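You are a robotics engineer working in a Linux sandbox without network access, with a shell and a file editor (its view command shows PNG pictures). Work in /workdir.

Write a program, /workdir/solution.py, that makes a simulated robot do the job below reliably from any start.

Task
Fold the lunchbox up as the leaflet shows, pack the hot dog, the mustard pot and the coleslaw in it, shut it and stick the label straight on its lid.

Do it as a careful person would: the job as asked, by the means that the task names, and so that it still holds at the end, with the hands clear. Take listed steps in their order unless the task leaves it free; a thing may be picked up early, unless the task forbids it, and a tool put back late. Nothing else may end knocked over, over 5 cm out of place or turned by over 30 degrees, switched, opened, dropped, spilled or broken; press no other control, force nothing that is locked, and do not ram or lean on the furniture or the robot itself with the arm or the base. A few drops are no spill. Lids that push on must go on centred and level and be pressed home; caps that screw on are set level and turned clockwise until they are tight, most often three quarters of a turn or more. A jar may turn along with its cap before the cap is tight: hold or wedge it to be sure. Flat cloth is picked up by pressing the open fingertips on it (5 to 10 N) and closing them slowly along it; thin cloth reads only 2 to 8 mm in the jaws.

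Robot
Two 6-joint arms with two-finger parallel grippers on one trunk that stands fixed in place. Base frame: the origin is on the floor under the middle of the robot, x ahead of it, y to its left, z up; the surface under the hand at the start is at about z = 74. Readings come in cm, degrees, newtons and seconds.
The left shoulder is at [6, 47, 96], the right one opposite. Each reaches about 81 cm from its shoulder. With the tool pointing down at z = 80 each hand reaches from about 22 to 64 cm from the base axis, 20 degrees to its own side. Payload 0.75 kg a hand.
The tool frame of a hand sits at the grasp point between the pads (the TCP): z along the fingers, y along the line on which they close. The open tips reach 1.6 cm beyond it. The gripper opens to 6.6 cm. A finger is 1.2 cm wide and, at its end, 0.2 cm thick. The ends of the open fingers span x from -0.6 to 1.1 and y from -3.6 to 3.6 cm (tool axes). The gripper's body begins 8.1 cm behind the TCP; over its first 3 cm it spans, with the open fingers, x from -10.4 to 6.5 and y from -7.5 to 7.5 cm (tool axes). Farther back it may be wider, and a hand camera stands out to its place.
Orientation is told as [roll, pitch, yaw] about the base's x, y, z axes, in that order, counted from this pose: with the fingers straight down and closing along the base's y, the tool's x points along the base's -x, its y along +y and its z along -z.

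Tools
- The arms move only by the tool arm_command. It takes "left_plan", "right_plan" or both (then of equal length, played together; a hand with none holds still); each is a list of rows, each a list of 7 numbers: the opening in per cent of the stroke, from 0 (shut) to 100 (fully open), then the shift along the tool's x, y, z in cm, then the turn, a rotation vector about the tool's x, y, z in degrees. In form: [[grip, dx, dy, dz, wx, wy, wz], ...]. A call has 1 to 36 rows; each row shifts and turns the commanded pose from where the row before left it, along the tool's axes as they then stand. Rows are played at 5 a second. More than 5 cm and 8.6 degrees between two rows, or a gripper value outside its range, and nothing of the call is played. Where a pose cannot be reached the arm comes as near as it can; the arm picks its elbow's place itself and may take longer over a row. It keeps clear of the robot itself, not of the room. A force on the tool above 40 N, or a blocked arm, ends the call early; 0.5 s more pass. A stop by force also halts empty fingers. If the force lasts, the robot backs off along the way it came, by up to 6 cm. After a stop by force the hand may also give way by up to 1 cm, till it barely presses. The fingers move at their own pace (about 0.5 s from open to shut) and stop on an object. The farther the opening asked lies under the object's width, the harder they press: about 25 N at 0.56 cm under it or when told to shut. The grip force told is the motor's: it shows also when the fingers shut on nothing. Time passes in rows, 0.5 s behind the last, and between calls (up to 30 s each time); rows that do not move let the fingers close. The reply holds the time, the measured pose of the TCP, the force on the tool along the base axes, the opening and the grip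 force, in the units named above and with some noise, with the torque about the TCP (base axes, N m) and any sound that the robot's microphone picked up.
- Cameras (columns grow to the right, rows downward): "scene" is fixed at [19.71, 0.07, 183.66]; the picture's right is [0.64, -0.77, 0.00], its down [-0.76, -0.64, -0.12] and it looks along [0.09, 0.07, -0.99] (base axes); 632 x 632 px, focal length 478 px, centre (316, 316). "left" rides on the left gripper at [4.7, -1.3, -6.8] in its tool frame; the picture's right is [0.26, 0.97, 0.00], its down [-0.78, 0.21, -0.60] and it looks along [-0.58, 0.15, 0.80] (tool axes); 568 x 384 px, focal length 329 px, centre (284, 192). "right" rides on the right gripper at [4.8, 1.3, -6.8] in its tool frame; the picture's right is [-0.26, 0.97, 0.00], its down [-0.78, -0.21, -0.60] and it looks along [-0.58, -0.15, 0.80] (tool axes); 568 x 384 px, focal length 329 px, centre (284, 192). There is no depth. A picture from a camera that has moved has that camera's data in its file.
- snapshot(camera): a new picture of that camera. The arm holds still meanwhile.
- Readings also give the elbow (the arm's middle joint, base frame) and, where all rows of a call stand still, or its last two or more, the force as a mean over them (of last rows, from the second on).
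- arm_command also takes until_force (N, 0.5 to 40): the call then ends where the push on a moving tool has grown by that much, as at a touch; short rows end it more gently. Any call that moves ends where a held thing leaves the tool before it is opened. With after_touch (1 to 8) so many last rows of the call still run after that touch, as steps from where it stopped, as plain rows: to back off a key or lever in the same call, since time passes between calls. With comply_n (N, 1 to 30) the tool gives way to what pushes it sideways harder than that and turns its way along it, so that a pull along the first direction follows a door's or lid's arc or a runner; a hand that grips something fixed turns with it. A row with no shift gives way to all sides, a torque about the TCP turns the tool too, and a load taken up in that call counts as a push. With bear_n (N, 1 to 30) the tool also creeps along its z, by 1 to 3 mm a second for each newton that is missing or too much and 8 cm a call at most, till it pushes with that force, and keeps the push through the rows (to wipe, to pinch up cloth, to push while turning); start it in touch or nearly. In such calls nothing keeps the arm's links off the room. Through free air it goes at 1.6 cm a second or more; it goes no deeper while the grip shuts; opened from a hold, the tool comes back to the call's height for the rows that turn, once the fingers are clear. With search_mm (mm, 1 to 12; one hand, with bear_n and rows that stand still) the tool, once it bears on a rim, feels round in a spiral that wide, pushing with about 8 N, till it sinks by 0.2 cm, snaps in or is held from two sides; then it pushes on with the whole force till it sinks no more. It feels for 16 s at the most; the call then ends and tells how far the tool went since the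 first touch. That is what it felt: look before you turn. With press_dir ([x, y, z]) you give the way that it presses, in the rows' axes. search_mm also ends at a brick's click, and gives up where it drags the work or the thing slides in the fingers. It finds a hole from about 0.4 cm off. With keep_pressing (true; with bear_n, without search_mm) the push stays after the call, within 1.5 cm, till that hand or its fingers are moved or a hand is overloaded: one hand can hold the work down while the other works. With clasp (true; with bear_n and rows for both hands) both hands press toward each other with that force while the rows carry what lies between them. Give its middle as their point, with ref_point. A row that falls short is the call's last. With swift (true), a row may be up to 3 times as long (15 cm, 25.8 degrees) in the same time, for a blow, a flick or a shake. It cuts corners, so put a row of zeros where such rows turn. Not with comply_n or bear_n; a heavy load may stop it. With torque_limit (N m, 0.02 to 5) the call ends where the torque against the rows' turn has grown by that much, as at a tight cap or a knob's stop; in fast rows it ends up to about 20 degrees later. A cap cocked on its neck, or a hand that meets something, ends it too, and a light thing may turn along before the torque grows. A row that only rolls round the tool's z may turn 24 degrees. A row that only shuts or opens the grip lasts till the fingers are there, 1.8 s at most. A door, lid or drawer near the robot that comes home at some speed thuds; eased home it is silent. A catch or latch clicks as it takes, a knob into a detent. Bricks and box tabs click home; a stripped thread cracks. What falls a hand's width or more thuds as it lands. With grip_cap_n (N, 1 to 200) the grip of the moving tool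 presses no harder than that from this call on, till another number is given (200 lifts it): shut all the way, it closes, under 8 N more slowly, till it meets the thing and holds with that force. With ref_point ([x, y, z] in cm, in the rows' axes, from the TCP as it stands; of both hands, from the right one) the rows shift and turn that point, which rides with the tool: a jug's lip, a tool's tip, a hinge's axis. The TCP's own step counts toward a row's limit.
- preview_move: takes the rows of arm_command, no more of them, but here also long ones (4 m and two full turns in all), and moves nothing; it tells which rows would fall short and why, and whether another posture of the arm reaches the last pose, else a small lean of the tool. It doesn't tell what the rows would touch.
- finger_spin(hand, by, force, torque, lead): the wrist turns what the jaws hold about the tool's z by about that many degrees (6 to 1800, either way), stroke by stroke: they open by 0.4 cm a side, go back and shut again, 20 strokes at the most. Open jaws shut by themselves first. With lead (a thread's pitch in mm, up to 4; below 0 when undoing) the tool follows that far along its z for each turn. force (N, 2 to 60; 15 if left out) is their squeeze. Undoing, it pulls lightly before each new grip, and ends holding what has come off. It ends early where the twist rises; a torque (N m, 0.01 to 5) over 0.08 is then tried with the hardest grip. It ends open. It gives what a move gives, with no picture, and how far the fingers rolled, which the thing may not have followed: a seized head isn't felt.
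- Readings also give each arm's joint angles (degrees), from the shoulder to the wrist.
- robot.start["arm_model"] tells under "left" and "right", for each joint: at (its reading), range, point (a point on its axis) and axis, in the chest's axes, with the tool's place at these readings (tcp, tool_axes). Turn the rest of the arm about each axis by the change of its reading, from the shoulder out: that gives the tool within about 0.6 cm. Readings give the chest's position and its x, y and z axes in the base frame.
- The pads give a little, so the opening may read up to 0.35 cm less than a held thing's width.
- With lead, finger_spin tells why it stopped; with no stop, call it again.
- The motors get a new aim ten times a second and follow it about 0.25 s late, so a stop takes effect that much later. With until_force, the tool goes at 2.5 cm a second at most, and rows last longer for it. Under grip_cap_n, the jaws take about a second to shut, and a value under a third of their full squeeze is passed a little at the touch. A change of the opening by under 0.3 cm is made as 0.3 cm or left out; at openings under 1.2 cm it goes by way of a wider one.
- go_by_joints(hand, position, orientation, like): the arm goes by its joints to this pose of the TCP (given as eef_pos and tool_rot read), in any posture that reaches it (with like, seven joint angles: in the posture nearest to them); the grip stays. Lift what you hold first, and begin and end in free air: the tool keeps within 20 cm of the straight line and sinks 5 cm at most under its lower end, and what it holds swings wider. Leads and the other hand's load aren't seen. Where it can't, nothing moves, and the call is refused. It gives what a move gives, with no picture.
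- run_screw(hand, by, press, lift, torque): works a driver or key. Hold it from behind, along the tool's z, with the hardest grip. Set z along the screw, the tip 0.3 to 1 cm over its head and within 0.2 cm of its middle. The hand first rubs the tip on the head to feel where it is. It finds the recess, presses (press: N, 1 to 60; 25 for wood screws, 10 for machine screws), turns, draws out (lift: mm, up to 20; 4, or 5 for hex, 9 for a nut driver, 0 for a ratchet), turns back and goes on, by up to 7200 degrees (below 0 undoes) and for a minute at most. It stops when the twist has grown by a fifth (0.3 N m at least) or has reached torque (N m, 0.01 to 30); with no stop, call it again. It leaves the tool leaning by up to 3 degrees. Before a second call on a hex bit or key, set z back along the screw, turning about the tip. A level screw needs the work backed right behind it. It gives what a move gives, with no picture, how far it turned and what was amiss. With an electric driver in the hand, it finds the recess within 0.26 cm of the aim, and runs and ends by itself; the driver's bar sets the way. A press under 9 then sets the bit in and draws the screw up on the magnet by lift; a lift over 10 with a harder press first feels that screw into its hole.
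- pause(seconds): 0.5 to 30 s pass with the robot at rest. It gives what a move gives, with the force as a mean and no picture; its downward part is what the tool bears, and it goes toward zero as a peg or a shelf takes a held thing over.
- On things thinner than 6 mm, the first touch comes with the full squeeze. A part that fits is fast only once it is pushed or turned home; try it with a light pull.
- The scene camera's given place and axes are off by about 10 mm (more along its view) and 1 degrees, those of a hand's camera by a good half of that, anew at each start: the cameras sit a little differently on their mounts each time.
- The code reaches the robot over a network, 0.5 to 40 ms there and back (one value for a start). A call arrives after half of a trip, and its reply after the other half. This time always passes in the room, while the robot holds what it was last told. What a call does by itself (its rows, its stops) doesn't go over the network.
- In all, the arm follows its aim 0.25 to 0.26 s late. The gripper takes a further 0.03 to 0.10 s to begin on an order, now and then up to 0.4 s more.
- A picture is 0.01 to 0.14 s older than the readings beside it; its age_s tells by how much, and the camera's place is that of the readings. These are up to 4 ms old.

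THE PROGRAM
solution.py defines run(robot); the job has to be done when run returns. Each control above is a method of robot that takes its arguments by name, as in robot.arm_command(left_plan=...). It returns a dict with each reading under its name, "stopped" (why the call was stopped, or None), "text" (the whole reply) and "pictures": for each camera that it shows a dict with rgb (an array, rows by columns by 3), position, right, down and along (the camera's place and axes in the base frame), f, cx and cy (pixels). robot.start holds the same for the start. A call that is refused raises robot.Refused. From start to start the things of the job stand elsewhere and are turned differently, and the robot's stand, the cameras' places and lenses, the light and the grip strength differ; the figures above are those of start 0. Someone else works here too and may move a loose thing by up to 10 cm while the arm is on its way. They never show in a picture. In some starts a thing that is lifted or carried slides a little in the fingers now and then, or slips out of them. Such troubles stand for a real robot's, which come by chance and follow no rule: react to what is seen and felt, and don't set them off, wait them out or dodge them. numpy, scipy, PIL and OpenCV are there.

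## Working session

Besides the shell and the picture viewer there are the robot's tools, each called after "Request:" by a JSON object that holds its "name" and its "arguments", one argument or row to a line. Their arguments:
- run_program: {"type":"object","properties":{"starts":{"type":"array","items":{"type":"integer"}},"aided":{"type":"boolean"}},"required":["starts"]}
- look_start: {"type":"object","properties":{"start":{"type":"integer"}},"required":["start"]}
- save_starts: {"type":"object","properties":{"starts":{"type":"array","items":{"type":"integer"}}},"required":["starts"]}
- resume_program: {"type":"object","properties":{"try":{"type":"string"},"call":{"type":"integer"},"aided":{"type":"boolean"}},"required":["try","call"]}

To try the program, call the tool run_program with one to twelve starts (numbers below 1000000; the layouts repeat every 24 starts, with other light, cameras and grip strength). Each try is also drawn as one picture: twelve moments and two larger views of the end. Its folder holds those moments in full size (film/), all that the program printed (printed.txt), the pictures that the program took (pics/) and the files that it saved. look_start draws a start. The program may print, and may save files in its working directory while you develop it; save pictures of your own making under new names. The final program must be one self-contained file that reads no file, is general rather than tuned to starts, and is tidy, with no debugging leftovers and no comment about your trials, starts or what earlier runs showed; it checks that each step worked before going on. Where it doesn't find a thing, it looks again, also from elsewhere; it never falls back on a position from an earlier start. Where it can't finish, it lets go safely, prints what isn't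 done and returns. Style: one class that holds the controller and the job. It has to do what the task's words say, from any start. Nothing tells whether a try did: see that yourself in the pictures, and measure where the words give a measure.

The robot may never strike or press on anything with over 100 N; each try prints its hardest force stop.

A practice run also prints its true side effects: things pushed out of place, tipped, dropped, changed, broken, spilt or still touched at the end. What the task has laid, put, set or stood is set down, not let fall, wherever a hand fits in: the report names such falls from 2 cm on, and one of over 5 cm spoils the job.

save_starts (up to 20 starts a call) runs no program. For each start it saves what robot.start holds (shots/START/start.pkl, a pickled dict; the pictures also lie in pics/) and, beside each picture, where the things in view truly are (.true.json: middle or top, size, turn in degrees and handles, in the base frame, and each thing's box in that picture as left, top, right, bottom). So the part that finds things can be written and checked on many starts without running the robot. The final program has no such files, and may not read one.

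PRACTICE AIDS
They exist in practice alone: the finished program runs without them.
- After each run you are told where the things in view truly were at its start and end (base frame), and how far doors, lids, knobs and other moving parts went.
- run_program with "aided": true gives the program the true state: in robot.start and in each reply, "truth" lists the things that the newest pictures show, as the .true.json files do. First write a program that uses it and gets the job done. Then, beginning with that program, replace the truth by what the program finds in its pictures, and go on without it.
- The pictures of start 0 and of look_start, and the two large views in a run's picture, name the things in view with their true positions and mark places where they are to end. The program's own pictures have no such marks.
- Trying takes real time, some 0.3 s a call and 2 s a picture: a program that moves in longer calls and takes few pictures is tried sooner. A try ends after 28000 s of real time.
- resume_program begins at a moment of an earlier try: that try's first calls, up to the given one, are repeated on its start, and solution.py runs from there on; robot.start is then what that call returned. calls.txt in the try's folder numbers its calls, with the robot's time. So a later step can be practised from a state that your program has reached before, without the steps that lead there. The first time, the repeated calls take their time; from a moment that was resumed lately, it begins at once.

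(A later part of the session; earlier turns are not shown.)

Request:
{"name": "resume_program", "arguments": {
  "try": "010_start6",
  "call": 46,
  "aided": true
}}

```text
start 6: the program ran to its end; ended at 85 s after 16 calls; force stops 0; side effects: lunch box is still touched; picture: runs/011_start6/film.png
truly, at the start (base frame, cm): lunchbox middle [30.9, 14.9, 74.2], turned -94.0 degrees; hot dog middle [38.7, 40.9, 76.0], turned -126.0 degrees; lunchbox inside top [31.3, 14.9, 74.3], turned -94.0 degrees; mustard pot middle [52.1, 29.2, 75.5], turned 105.0 degrees; coleslaw middle [53.6, 40.9, 75.7], turned 58.0 degrees; label middle [33.7, -33.0, 81.5], turned -98.0 degrees; lunchbox right outer wall middle [30.1, 1.4, 74.2], turned to 0.0 degrees (shut 90.0, open 0.0); lunchbox right wall top middle [29.9, -2.0, 74.2], turned to -0.0 degrees (shut 90.0, open 0.0); lunchbox right front ear middle [20.7, 2.7, 74.2], turned to -0.0 degrees (shut 90.0, open 0.0); lunchbox right inner wall middle [29.7, -5.5, 74.2], turned to -0.0 degrees (shut 90.0, open 0.0); lunchbox right back ear middle [39.5, 1.5, 74.1], turned to 0.0 degrees (shut 90.0, open 0.0); lunchbox front wall middle [21.4, 15.5, 74.2], turned to -0.0 degrees (shut 90.0, open 0.0); lunchbox back wall middle [40.4, 14.3, 74.2], turned to 0.0 degrees (shut 90.0, open 0.0); lunchbox right lid wing middle [49.2, 2.2, 74.2], turned to 0.0 degrees (shut 90.0, open 0.0); lunchbox lid middle [49.8, 13.8, 74.2], turned to -0.0 degrees (shut 90.0, open 0.0); lunchbox left inner wall middle [32.1, 35.3, 74.2], turned to -0.0 degrees (shut 90.0, open 0.0)
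truly, at the end (base frame, cm): lunchbox middle [31.1, 14.9, 74.1], turned -93.0 degrees; hot dog middle [38.8, 41.0, 76.0], turned -125.0 degrees; lunchbox inside top [31.5, 14.8, 74.3], turned -93.0 degrees; mustard pot middle [52.2, 29.3, 75.5], turned 107.0 degrees; coleslaw middle [53.6, 40.9, 75.7], turned 58.0 degrees; label middle [33.7, -33.0, 81.5], turned -98.0 degrees; lunchbox front wall middle [21.6, 15.4, 74.2], turned to 0.1 degrees (shut 90.0, open 0.0); lunchbox back wall middle [40.7, 14.3, 74.1], turned to 0.0 degrees (shut 90.0, open 0.0); lunchbox left outer wall middle [31.9, 28.3, 74.2], turned to 0.0 degrees (shut 90.0, open 0.0); lunchbox right outer wall middle [30.4, 1.4, 74.2], turned to 0.0 degrees (shut 90.0, open 0.0); lunchbox right inner wall middle [30.0, -5.5, 74.2], turned to 0.1 degrees (shut 90.0, open 0.0); lunchbox right wall top middle [30.2, -2.1, 74.2], turned to -0.0 degrees (shut 90.0, open 0.0); lunchbox left front ear middle [22.4, 28.2, 74.2], turned to 0.0 degrees (shut 90.0, open 0.0); lunchbox right front ear middle [21.0, 2.6, 74.2], turned to 0.0 degrees (shut 90.0, open 0.0); lunchbox left back ear middle [41.2, 27.2, 74.2], turned to 0.0 degrees (shut 90.0, open 0.0); lunchbox right back ear middle [39.8, 1.5, 74.2], turned to 0.0 degrees (shut 90.0, open 0.0)
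truly, parts that move: lunchbox right outer wall turns from 90 (shut) to 0 (open) degrees: 0 at the start, 0 to 2 on the way, 0 at the end; lunchbox right wall top turns from 90 (shut) to 0 (open) degrees: -0 at the start, -0 to 2.9 on the way, -0 at the end; lunchbox right front ear turns from 90 (shut) to 0 (open) degrees: -0 at the start, -0 to -0 on the way, 0 at the end; lunchbox right inner wall turns from 90 (shut) to 0 (open) degrees: -0 at the start, -0 to 2.6 on the way, 0.1 at the end; lunchbox right back ear turns from 90 (shut) to 0 (open) degrees: 0 at the start, 0 to 0 on the way, 0 at the end; lunchbox front wall turns from 90 (shut) to 0 (open) degrees: -0 at the start, -0 to 0.1 on the way, 0.1 at the end; lunchbox back wall turns from 90 (shut) to 0 (open) degrees: 0 at the start, 0 to 0 on the way, 0 at the end; lunchbox right lid wing turns from 90 (shut) to 0 (open) degrees: 0 at the start, 0 to 0 on the way, 0 at the end
```

```bash
cat /workdir/v/out.txt
```

```text
[47] 64.0 R [28.9 -6.1 77.8] e[-0.06  0.01 -0.09] F[ 6.  8. -7.] g3.00
  SEE[48] 3: ([31.0, 14.9, 74.1], -3.0, 0) F=0 B=0 lFE=0 lBE=0 lO=0 rFE=0 rBE=0 rO=0 rT=-0 rI=0
[49] 65.6 R [29.1 -4.3 78.4] e[-0.    0.   -0.05] F[-6. -7.  3.] g3.00
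  SEE[51] in: ([31.0, 14.8, 74.1], -3.0, 0) F=0 B=0 lFE=0 lBE=0 lO=0 rFE=0 rBE=0 rO=0 rT=-0 rI=0
[52] 67.5 R [29.3 -1.5 78.5] e[ 0.05  0.18 -0.08] F[ -6. -10.   2.] g3.00
  SEE[54] in2: ([31.0, 14.8, 74.1], -3.0, 0) F=0 B=0 lFE=0 lBE=0 lO=0 rFE=0 rBE=0 rO=0 rT=-0 rI=0
  CLEAR[55] L-R/d405/rail=0.0 L-R/d405/f+1=0.0 L-R/neck/rail=0.0 L-R/neck/f+1=0.9
[55] 70.3 R [29.4  2.7 79.4] e[0.06 0.26 0.95] F[-12. -28.   9.] g4.97
  SEE[57] in3: ([31.1, 14.9, 74.1], -3.0, 0) F=0 B=0 lFE=0 lBE=0 lO=0 lT=-0 rFE=0 rBE=0 rO=0 rT=-0 rI=0
  CLEAR[58] L-R/d405/f+1=0.0 L-R/d405/rail=0.0 L-R/neck/rail=1.4
[58] 74.8 R [28.8 -5.9 87.4] e[0.1  0.07 0.23] F[ 1.  3. -5.] g6.58
  SEE[60] rel: ([31.1, 14.9, 74.1], -3.0, 0) F=0 B=0 lFE=0 lBE=0 lO=0 rFE=0 rBE=0 rO=0 rT=-0 rI=0
  SEE[62] 10s: ([31.1, 14.9, 74.1], -3.0, 0) F=0 B=0 lFE=0 lBE=0 lO=0 rFE=0 rBE=0 rO=0 rT=-0 rI=0
calls 62
```

View /workdir/v/see.png

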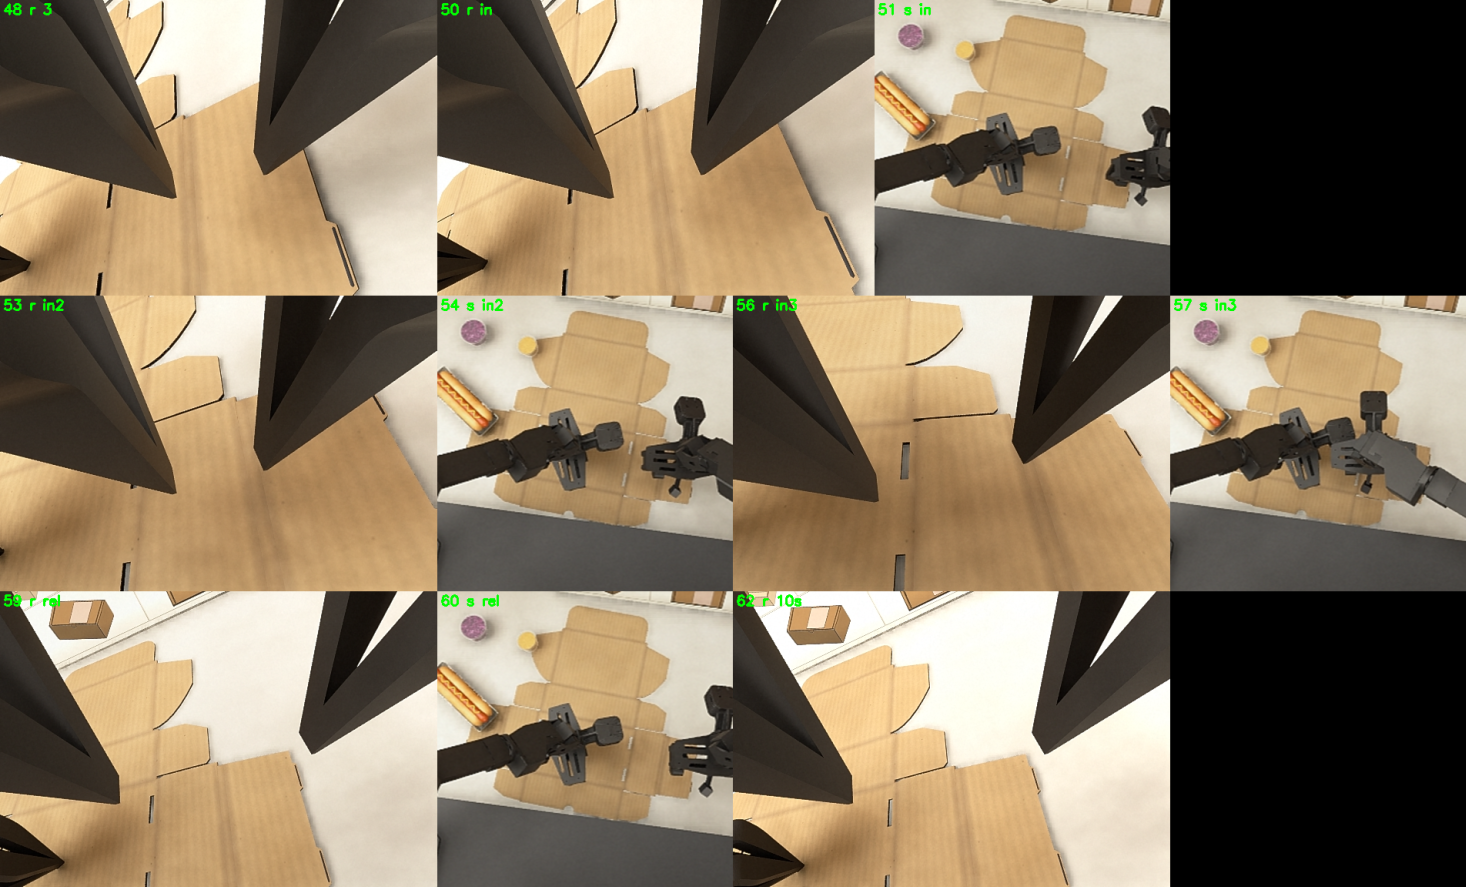

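```bash
cd /workdir; ls; ls dev runs | head -60; cat solution.py; cat dev/kin.py dev/core.py
```

```text
dev
pics
runs
shots
solution.py
start0
v
dev:
__pycache__
base0.py
cal.pkl
cal.py
core.py
dry.py
flat.py
geo.py
kin.py
lab.py
t1.py
t2.py
t3.py
t4.py
t5.py
t6.py
t7.py
util.py
vis.py

runs:
003_start1
004_start1
005_start16
005_start5
005_start7
006_start5
007_start5
008_start5
009_start5
010_start6
011_start6
import sys; sys.path.insert(0,'/workdir/dev')
from lab import *
def exp(s):
    Rr=s.A(100,20,90);R2=s.A(100,35,90)
    s.move(right=Pose(s.W(0,-22.3,3),R2,3,-1),speed=2);s.see('3',['right'])
    s.move(right=Pose(s.W(0,-20.5,3.5),R2,3,-1),speed=2);s.see('in',['right','scene'])
    s.move(right=Pose(s.W(0,-18,4),Rr,3,-1),speed=2);s.see('in2',['right','scene'])
    s.move(right=Pose(s.W(0,-15,4.5),s.A(100,0,90),5,-1),speed=2);s.see('in3',['right','scene'])
    s.move(right=[Pose(s.W(0,-21,4.5),Rr,6.6,-1),Pose(s.W(0,-24,6),Rr,6.6,-1),Pose(s.W(0,-24,12),Rr,6.6,-1)],speed=4);s.see('rel',['right','scene'])
    s.call('pause',seconds=10);s.see('10s',['right'])
def run(robot): lab(Dev,robot,exp,('010_start6',46))
import numpy as np
from scipy.spatial.transform import Rotation as Rot
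SH={'left':np.array([6.,47,96]),'right':np.array([6.,-47,96])}
L1,L2,L3,OFF=30.59,30.0,19.97,11.24
LIM=np.array([[-175,175],[-104,70],[2,178],[-175,175],[-105,126],[-175,175]],float)
R0=np.diag([-1.,1,-1])
def rpy(r,p,y): return Rot.from_euler('xyz',[r,p,y],degrees=True).as_matrix()@R0
def torpy(R): return Rot.from_matrix(R@R0).as_euler('xyz',degrees=True)
def Rx(a):
    c,s=np.cos(np.radians(a)),np.sin(np.radians(a));return np.array([[1,0,0],[0,c,-s],[0,s,c]])
def Ry(a):
    c,s=np.cos(np.radians(a)),np.sin(np.radians(a));return np.array([[c,0,s],[0,1,0],[-s,0,c]])
def Rz(a):
    c,s=np.cos(np.radians(a)),np.sin(np.radians(a));return np.array([[c,-s,0],[s,c,0],[0,0,1]])
def aim(az,tilt,roll=0):
    """tool points to azimuth az, tilt from straight down; roll about tool z"""
    return Rz(az)@Ry(180-tilt)@Rz(roll)
def fk(h,a,pts=False):
    A=Rz(a[0]); e=SH[h]+A@Ry(a[1]+OFF)[:,2]*L1
    B=A@Ry(a[1]+a[2]); w=e+B[:,2]*L2
    R=B@Rz(a[3])@Ry(a[4])@Rz(a[5]); p=w+R[:,2]*L3
    return (p,R,e,w) if pts else (p,R)
def ik(h,p,R,flip=False):
    w=np.asarray(p)-R[:,2]*L3-SH[h]; a1=np.degrees(np.arctan2(w[1],w[0])); r=np.hypot(w[0],w[1]); d=np.hypot(r,w[2])
    if d>L1+L2: return None
    a2=np.degrees(np.arctan2(r,w[2])-np.arccos((L1**2+d*d-L2**2)/(2*L1*d)))-OFF
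    a3=180-np.degrees(np.arccos((L1**2+L2**2-d*d)/(2*L1*L2)))+OFF
    M=(Rz(a1)@Ry(a2+a3)).T@R
    a5=np.degrees(np.arccos(np.clip(M[2,2],-1,1))); a4=np.degrees(np.arctan2(M[1,2],M[0,2])); a6=np.degrees(np.arctan2(M[2,1],-M[2,0]))
    if flip: a4=(a4+360)%360-180;a5=-a5;a6=(a6+360)%360-180
    return np.array([a1,a2,a3,a4,a5,a6])
def ok(h,p,R,m=3,dmax=59):
    if np.linalg.norm(np.asarray(p)-R[:,2]*L3-SH[h])>dmax: return False
    a=ik(h,p,R); return bool(np.all(a>LIM[:,0]+m) and np.all(a<LIM[:,1]-m))
def qa(h,q):
    q=np.array(q)[[0,1,3,4,5,6]]
    return q*np.array([-1,1,1,-1,1,-1]) if h=='left' else q
def jac(h,a):
    A=Rz(a[0]); e=SH[h]+A@Ry(a[1]+OFF)[:,2]*L1
    B=A@Ry(a[1]+a[2]); w=e+B[:,2]*L2
    Cc=B@Rz(a[3]); D=Cc@Ry(a[4]); p=w+D[:,2]*L3
    ax=[np.array([0,0,1.]),A[:,1],A[:,1],B[:,2],Cc[:,1],D[:,2]]; pt=[SH[h],SH[h],e,w,w,w]
    return np.array([np.r_[np.cross(x,p-o),x] for x,o in zip(ax,pt)]).T
def grav(h,a):
    p,R,e,w=fk(h,a,True);J=jac(h,a);ax=J[3:].T;pt=[SH[h],SH[h],e,w,w,w]
    ms=[(1,0.8,SH[h]*.3+e*.7),(2,.75,e*.4+w*.6),(5,.9,w+R[:,2]*7-R[:,0]*1.2)]
    return np.array([sum(m*.0981*np.cross(c-pt[j],[0,0,-1])@ax[j] for k,m,c in ms if k>=j) for j in range(6)])
import numpy as np
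from kin import *
HANDS=('left','right')
SIDE={'left':1,'right':-1}
TABLE=74.0
TIP=np.array([0.4,0,1.6])
STROKE=6.6
def unit(v):
    v=np.asarray(v,float);return v/np.linalg.norm(v)
class Pose:
    """p: middle between the fingertips' ends."""
    def __init__(s,p,R,gap=0.,finger=0,push=(0,0,0)):
        s.R=R;s.gap=gap;s.p=np.asarray(p,float)-finger*R[:,1]*(gap/2+.1);s.push=np.asarray(push,float)
    def moved(s,d=(0,0,0),gap=None,push=None):
        return Pose(s.p+d,s.R,s.gap if gap is None else gap,0,s.push if push is None else push)
    def toward(s,o,t):
        w=Rot.from_matrix(s.R.T@o.R).as_rotvec()
        return Pose(s.p+(o.p-s.p)*t,s.R@Rot.from_rotvec(w*t).as_matrix(),s.gap+(o.gap-s.gap)*t,0,s.push+(o.push-s.push)*t)
    def tip(s,finger): return s.p+finger*s.R[:,1]*(s.gap/2+.1)
class Unreachable(Exception): pass
SOFT=np.array([.45,.3,.2,.7,.7,1.0])   # deg per Nm
class Core:
    def __init__(s,robot):
        s.robot=robot;s.last=robot.start
        s.off={h:np.zeros(6) for h in HANDS}
        s.cmd={h:s.joints(h) for h in HANDS}
        s.want={h:s.joints(h) for h in HANDS}
        s.lead={h:np.zeros(6) for h in HANDS}
        s.bias={h:np.zeros(6) for h in HANDS}
        s.goal={h:s.pose(h) for h in HANDS}
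    def call(s,name,**kw):
        r=getattr(s.robot,name)(**kw)
        if 'left_eef_pos' in r: s.last=r
        return r
    def joints(s,h):
        q=qa(h,s.last[h+'_joint angles']);p,R=fk(h,q)
        return q+np.r_[np.degrees(np.linalg.lstsq(jac(h,q)[:3,:3],s.last[h+'_eef_pos']-p,rcond=.05)[0]),0,0,0]
    def pose(s,h):
        p,R=fk(h,s.joints(h)+s.off[h]);return Pose(p+R@TIP,R,s.last[h+'_finger_gap'])
    def solve(s,h,P):
        a=ik(h,P.p-P.R@TIP,P.R)
        if a is None or a[2]<25: raise Unreachable(f'{h} far {P.p}')
        a=a-s.off[h]
        if np.any(a<LIM[:,0]+3) or np.any(a>LIM[:,1]-3) or a[4]<10: raise Unreachable(f'{h} limit {P.p} {a}')
        return a
    def drive(s,h,P):
        a=s.solve(h,P);g=grav(h,a)
        band=np.array([.17,.55+.08*abs(g[1]),.45+.035*abs(g[2]),.2,.3,.2]);sag=np.array([0,.22+.14*g[1],.12*g[2],.15*g[3],.3*g[4]-.1,0])
        s.lead[h]=np.clip(s.lead[h]+(a-s.want[h])*12,-1,1);s.want[h]=a
        return a+s.lead[h]*band-sag+s.bias[h]+SOFT*(jac(h,a)[:3].T@P.push)/100
    def sync(s,h,P):
        a=s.drive(h,P);p,R=fk(h,a)
        q=a*[-1,1,1,-1,1,-1] if h=='left' else a
        s.call('go_by_joints',hand=h,position=p.tolist(),orientation=torpy(R).tolist(),like=np.insert(q,2,0).tolist())
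        s.cmd[h]=a;s.goal[h]=P.moved(gap=s.goal[h].gap)
    def play(s,tracks,**kw):
        n=max(map(len,tracks.values()))
        for k in range(0,n,36):
            plans={}
            for h,tr in tracks.items():
                rows=[]
                for i in range(k,min(n,k+36)):
                    P=tr[min(i,len(tr)-1)];a=s.drive(h,P);p0,R0_=fk(h,s.cmd[h]);p1,R1=fk(h,a)
                    rows.append([float(np.clip(P.gap/STROKE*100,0,100)),*(R0_.T@(p1-p0)).tolist(),*Rot.from_matrix(R0_.T@R1).as_rotvec(degrees=True).tolist()])
                    s.cmd[h]=a;s.goal[h]=P
                plans[h+'_plan']=rows
            r=s.call('arm_command',**plans,**kw)
            if r['stopped'] or 'out of reach' in r['text']: raise RuntimeError(r['stopped'] or 'reach')
    def move(s,speed=12.,hold=0,left=None,right=None,**kw):
        ways={h:(w if isinstance(w,list) else [w]) for h,w in(('left',left),('right',right)) if w is not None}
        tracks={h:[] for h in ways};at={h:s.goal[h] for h in ways}
        for k in range(max(map(len,ways.values()))):
            to={h:w[min(k,len(w)-1)] for h,w in ways.items()}
            n=max(int(np.ceil(max(np.linalg.norm(to[h].p-at[h].p)/(speed*.2),np.degrees(Rot.from_matrix(at[h].R.T@to[h].R).magnitude())/4.8,np.linalg.norm(to[h].push-at[h].push)/5,1e-6))) for h in ways)
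            for h in ways: tracks[h]+=[at[h].toward(to[h],(i+1)/n) for i in range(n)]
            at=to
        for h in ways: tracks[h]+=[at[h]]*hold
        s.play(tracks,**kw)
    def go(s,h,way,**kw): s.move(**{h:way},**kw)
    def swing(s,left=None,right=None):
        tracks={}
        for h,P in(('left',left),('right',right)):
            if P is None: continue
            a0=s.solve(h,s.goal[h])+s.off[h];a1=s.solve(h,P)+s.off[h]
            F=[fk(h,a0+(a1-a0)*t) for t in np.linspace(0,1,11)]
            n=int(np.ceil(10*max(max(np.linalg.norm(p1-p0)/3,np.degrees(Rot.from_matrix(Ra.T@Rb).magnitude())/5) for (p0,Ra),(p1,Rb) in zip(F,F[1:]))))+1
            tracks[h]=[Pose(p+R@TIP,R,P.gap) for p,R in(fk(h,a0+(a1-a0)*t) for t in np.linspace(0,1,n+1)[1:])]
        s.play(tracks)
    def trim(s,*hands):
        for h in hands: s.bias[h]=np.clip(s.bias[h]+(s.want[h]-s.joints(h))*.8,-1,1)
    def W(s,x,y,z=0.):
        return Rz(s.box[2])@[x,y,z]+[s.box[0],s.box[1],TABLE]
    def A(s,az,tilt,roll=0): return aim(az+s.box[2],tilt,roll)
```

```bash
cd /workdir; cat dev/lab.py dev/dry.py dev/geo.py
```

```text
import sys,os,traceback
from util import *
from core import *
AB={'front wall':'F','back wall':'B','lid':'Lid','tuck flap':'T'}
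for n,k in(('left','l'),('right','r')):
    AB.update({f'{n} front ear':k+'FE',f'{n} back ear':k+'BE',f'{n} outer wall':k+'O',f'{n} wall top':k+'T',f'{n} inner wall':k+'I',f'{n} lid wing':k+'W'})
class Lab:
    """dev mixin: logs, state for resume"""
    def setup(s,resume=None):
        s.n=0;s.T={};s.shots=[];s.states={}
        if resume:
            st=pickle.load(open(f'/workdir/runs/{resume[0]}/states.pkl','rb'))
            s.__dict__.update(pickle.loads(st[resume[1]]));s.n=resume[1]
            s.states={k:v for k,v in st.items() if k<resume[1]}
        else: s.T={t['name']:t for t in s.robot.start.get('truth',[])}
    def keep(s):
        s.states[s.n]=pickle.dumps({k:({a:b for a,b in v.items() if a!='pictures'} if k=='last' else v) for k,v in s.__dict__.items() if k not in('robot','shots','states')})
    def call(s,name,**kw):
        s.keep()
        r=super().call(name,**kw);s.n+=1
        if name in('arm_command',):
            o=f'[{s.n}] {r["clock"]}'
            for h in HANDS:
                if h+'_plan' in kw:
                    P=s.pose(h);o+=f' {h[0].upper()} {np.round(P.p,1)} e{P.p-s.goal[h].p} F{np.round(r[h+"_force"])} g{P.gap:.2f}'
            print(o)
            for l in r['text'].split('\n'):
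                if not l.startswith(('left_','right_','clock','chest')) and 'allow a turn' not in l: print('   !!',l)
        return r
    def see(s,tag='',cams=('scene','left','right')):
        seen={}
        for c in cams:
            r=s.call('snapshot',camera=c);im=r['pictures'][c]['rgb']
            if c=='scene':
                u=proj(r['pictures'][c],s.W(3,0,3));w=int(r['pictures'][c]['f']*30/np.linalg.norm(r['pictures'][c]['position']-s.W(3,0,3)))
                im=cv2.resize(cv2.getRectSubPix(im,(2*w,2*w),tuple(map(float,u))),(384,384),interpolation=cv2.INTER_CUBIC)
            else: im=im[::-1,::-1]
            im=np.ascontiguousarray(im);cv2.putText(im,f'{s.n} {c[0]} {tag}',(4,18),0,.6,(0,255,0),2);s.shots.append(im)
            seen.update({t['name']:t for t in r.get('truth',[])})
        s.T.update(seen);b=seen.get('lunchbox')
        print(f'  SEE[{s.n}] {tag}:',(b['centre'],b['yaw']+90,b['tilt']) if b else '',' '.join(f"{v}={seen['lunchbox '+k]['now']:.0f}" for k,v in AB.items() if 'lunchbox '+k in seen))
        return seen
    def finish(s):
        s.keep();pickle.dump(s.states,open('states.pkl','wb'))
        if s.shots:
            rows=[[]]
            for im in s.shots:
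                if sum(i.shape[1] for i in rows[-1])+im.shape[1]>1920: rows.append([])
                rows[-1].append(im)
            M=grid([np.hstack(r) for r in rows],1);Image.fromarray(M).save('see.png')
            sc=min(1,(1.3e6/M.shape[0]/M.shape[1])**.5);save('see',cv2.resize(M,None,fx=sc,fy=sc,interpolation=cv2.INTER_AREA))
def lab(cls,robot,fn,resume=None):
    sys.stdout=open('out.txt','w',buffering=1)
    s=cls(robot);s.setup(resume)
    try: fn(s)
    except Exception: print(traceback.format_exc()[-900:])
    s.finish();print('calls',s.n);sys.stdout.close();sys.stdout=sys.__stdout__
    os.system('cp out.txt /workdir/v/out.txt')
class Dev(Lab,Core): pass
from cal import *
class Dev(Lab,Cal):
    ang={}
    def play(s,tracks,**kw):
        if getattr(s,'dry',0) or 1:
            n=max(map(len,tracks.values()));worst={};Rm=room(s.T)
            for i in list(range(0,n,3))+[n-1]:
                H={h:hand_world(h,tracks[h][min(i,len(tracks[h])-1)] if h in tracks else s.goal[h]) for h in HANDS}
                for h in tracks:
                    for d,a,b in nearest(H[h],Rm,1): worst[h,a,b]=min(d,worst.get((h,a,b),9))
                    for a,V in H[h].items():
                        if a[0]!='f' and V[:,2].min()<TABLE+1: worst[h,a,'table']=min(round(V[:,2].min()-TABLE,1),worst.get((h,a,'table'),9))
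                for d,a,b in nearest(H['left'],H['right'],1.5): worst['L-R',a,b]=min(d,worst.get(('L-R',a,b),9))
            if worst: print(f'  CLEAR[{s.n+1}]',' '.join(f"{'/'.join(k)}={v}" for k,v in worst.items()))
        super().play(tracks,**kw)
    def draw(s,ang=None,views=((0,25),(-90,20),(0,89))):
        G=[(box_world(s.box,ang or s.ang),(215,170,110)),(hand_world('left',s.goal['left']),(110,130,200)),(hand_world('right',s.goal['right']),(110,190,130)),(room(s.T),(170,150,170))]
        s.shots+=[render(G,az,el,s.W(3,0,6),52,384) for az,el in views]
"""kinematic dry run of solution.py: python3 dry.py START"""
import sys,os,importlib.util
sys.path.insert(0,'/workdir/dev')
from lab import *
import lab as L
class Fake:
    class Refused(Exception): pass
    def __init__(s,n):
        s.start=start(n);s.start['truth']=list(truth(n).values());s.job=None;s.t=0
    def rep(s):
        j=s.job;r=dict(s.start);r['text']='';r['clock']=round(s.t,1)
        for h in HANDS:
            a=j.want[h];p,R=fk(h,a);q=a*[-1,1,1,-1,1,-1] if h=='left' else a
            r[h+'_eef_pos']=p;r[h+'_tool_rot']=torpy(R);r[h+'_joint angles']=np.insert(q,2,0);r[h+'_finger_gap']=j.goal[h].gap
        return r
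    def arm_command(s,**kw):
        for h in HANDS:
            for row in kw.get(h+'_plan',[]):
                assert np.linalg.norm(row[1:4])<=5 and np.linalg.norm(row[4:])<=8.6,(h,row)
        s.t+=.5+.2*len(kw.get('left_plan') or kw['right_plan']);return s.rep()
    def go_by_joints(s,**kw): return s.rep()
    def pause(s,**kw): return s.rep()
    def snapshot(s,camera): return {'pictures':{camera:s.start['pictures'][camera]},'truth':s.start['truth'],'text':'','stopped':None}
old=Lab.setup
def setup(s,resume=None): s.robot.job=s;old(s,resume);s.dry=True
Lab.setup=setup

os.makedirs('/tmp/dry',exist_ok=True);os.chdir('/tmp/dry')
sp=importlib.util.spec_from_file_location('sol','/workdir/solution.py');m=importlib.util.module_from_spec(sp);sp.loader.exec_module(m)
f=Fake(int(sys.argv[1]));m.run(f)
o=open('out.txt').read();print('\n'.join(l for l in o.split('\n') if 'CLEAR' in l));print(o[-700:] if 'File "' in o else f'dry ok, {f.t:.0f} s, '+o.split('\n')[-2])
from core import *
from scipy.spatial import ConvexHull
import itertools
def cub(x,y,z): return np.array(list(itertools.product(x,y,z)),float)
def hand_parts(h,gap):
    """convex parts in tool frame (TCP origin)"""
    o={}
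    f=np.vstack([cub((-.1,.9),(0,.2),(1.6,)),cub((-1.9,2.4),(.3,2.7),(-4.3,)),cub((-2.8,2.6),(0,4.0),(-7.3,)),cub((-2.8,2.0),(0,4.2),(-8.5,))])
    for k in(1,-1): o['f%+d'%k]=(f+[0,gap/2,0])*[1,k,1]
    o['rail']=cub((-3.2,2.6),(-7.5,7.5),(-8.3,-11.5))
    o['motor']=cub((-3.2,3.2),(-4,4),(-11.5,-15.5))
    o['wrist']=cub((-2.5,2.5),(-2.5,2.5),(-15.5,-22))
    o['d405']=cub((-2.1,2.1),(-2.1,2.1),(-1.5,1.3))@Ry(25).T+[-8.0,0,-11.0]
    o['neck']=cub((-6.5,-3),(-1.3,1.3),(-11.5,-13.5))
    o['cam']=cub((4.2,6.5),(-1.1-1.4*SIDE[h],1.1-1.4*SIDE[h]),(-6.5,-9.5))
    return o
def hand_world(h,P):
    t=P.p-P.R@TIP
    return {k:v@P.R.T+t for k,v in hand_parts(h,max(P.gap,0)).items()}
def edges(V):
    H=ConvexHull(V);E={}
    for s,e in zip(H.simplices,H.equations):
        for a,b in itertools.combinations(sorted(s),2): E.setdefault((a,b),[]).append(e[:3])
    return [k for k,v in E.items() if v[0]@v[1]<.999]

from scipy.optimize import nnls
def hull_dist(A,B):
    D=(A[:,None]-B[None]).reshape(-1,3)
    w,_=nnls(np.vstack([D.T,np.full(len(D),100.)]),[0,0,0,100.],maxiter=2000);return np.linalg.norm(w@D)
def mir(P): return [(x,-y) for x,y in P][::-1]
def sym(P): return P+mir(P)
PANELS={'base':(None,None,None,sym([(6.4,10.32),(-6.4,10.32)])),
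 'F':('base',(-6.4,0),(0,1),sym([(-6.4,10),(-12.7,10)])),
 'B':('base',(6.4,0),(0,-1),sym([(12.7,10),(6.4,10)])),
 'Lid':('B',(12.7,0),(0,-1),sym([(25.2,9.2),(12.7,9.2)])),
 'T':('Lid',(25.2,0),(0,-1),sym([(30.9,6.5),(30.25,8.05),(28.7,8.7),(25.2,8.7)]))}
for k,sg in(('l',1),('r',-1)):
    m=(lambda P:P) if sg>0 else mir
    PANELS[k+'FE']=('F',(0,10*sg),(sg,0),m([(-6.7,10),(-6.9,15.9),(-11,15.9),(-12.3,13.4),(-12.5,10)]))
    PANELS[k+'BE']=('B',(0,10*sg),(sg,0),m([(12.5,10),(12.3,13.4),(11,15.9),(6.9,15.9),(6.7,10)]))
    PANELS[k+'O']=('base',(0,10.32*sg),(sg,0),m([(6.5,10.32),(6.5,16.62),(-6.5,16.62),(-6.5,10.32)]))
    PANELS[k+'T']=(k+'O',(0,16.62*sg),(sg,0),m([(6.2,16.62),(6.2,17.32),(-6.2,17.32),(-6.2,16.62)]))
    PANELS[k+'I']=(k+'T',(0,17.32*sg),(sg,0),m([(6.15,17.32),(5.85,23.4),(-5.85,23.4),(-6.15,17.32)]))
    PANELS[k+'W']=('Lid',(0,9.2*sg),(sg,0),m([(24.5,9.2),(22.7,14.55),(18.6,14.55),(16.27,13.35),(13.96,11.34),(13,9.2)]))
def frames(box,ang):
    F={'base':(Rz(box[2]),np.array([box[0],box[1],TABLE+.15]))}
    for n,(par,pv,ax,_) in PANELS.items():
        if par:
            R,t=F[par];Q=Rot.from_rotvec(np.r_[ax,0]*ang.get(n,0.),degrees=True).as_matrix();pv=np.r_[pv,0]
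            F[n]=(R@Q,t+R@(pv-Q@pv))
    return F
def box_world(box,ang):
    return {n:np.array([[x,y,z] for z in(-.13,.13) for x,y in PANELS[n][3]])@R.T+t for n,(R,t) in frames(box,ang).items()}
def room(T):
    o={'plate':cub((-20,18),(-66,66),(81,83.5)),'leaflet':np.vstack([cub((63,75),(-16,28),(74,)),cub((74,75),(-16,28),(100,))])}
    for n in('hot dog','mustard pot','coleslaw','label'):
        if n in T:
            t=T[n];o[n]=cub(*[(-a/2-.01,a/2+.01) for a in t['size']])@Rz(t['yaw']).T+t['centre']
    t=T['label'];o['feeder']=cub((-6,6),(-3.3,8.5),(-7.5,0))@Rz(t['yaw']).T+t['centre']
    return o
def nearest(A,B,lim=3):
    o=[]
    for a,U in A.items():
        for b,V in B.items():
            if np.all(U.min(0)-V.max(0)<lim) and np.all(V.min(0)-U.max(0)<lim):
                d=hull_dist(U,V)
                if d<lim:o.append((round(float(d),1),a,b))
    return sorted(o)
def render(groups,az,el,c,size=44,n=440):
    import cv2
    V=Rz(az)@Ry(el);f=V[:,0];r=-V[:,1];d=-V[:,2];im=np.full((n,n,3),235,np.uint8);Z=np.full((n,n),1e9);yy,xx=np.mgrid[:n,:n]
    for G,col in groups:
        for name,P in G.items():
            Q=(P-c)@np.c_[r,d,f];Q[:,:2]=Q[:,:2]*n/size+n/2;H=ConvexHull(P)
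            for sx,e in zip(H.simplices,H.equations):
                if e[:3]@f>-1e-3: continue
                m=cv2.fillConvexPoly(np.zeros((n,n),np.uint8),np.round(Q[sx,:2]).astype(np.int32),1)>0
                k=np.linalg.lstsq(np.c_[Q[sx,:2],np.ones(3)],Q[sx,2],rcond=None)[0];z=np.clip(k[0]*xx+k[1]*yy+k[2],Q[sx,2].min(),Q[sx,2].max());m&=z<Z
                Z[m]=z[m];im[m]=np.array(col)*(.65+.35*e[:3]@unit([-.5,.3,.8]))
    im[(abs(np.gradient(np.minimum(Z,99))[0])>.6)|(abs(np.gradient(np.minimum(Z,99))[1])>.6)]=40
    return im
```

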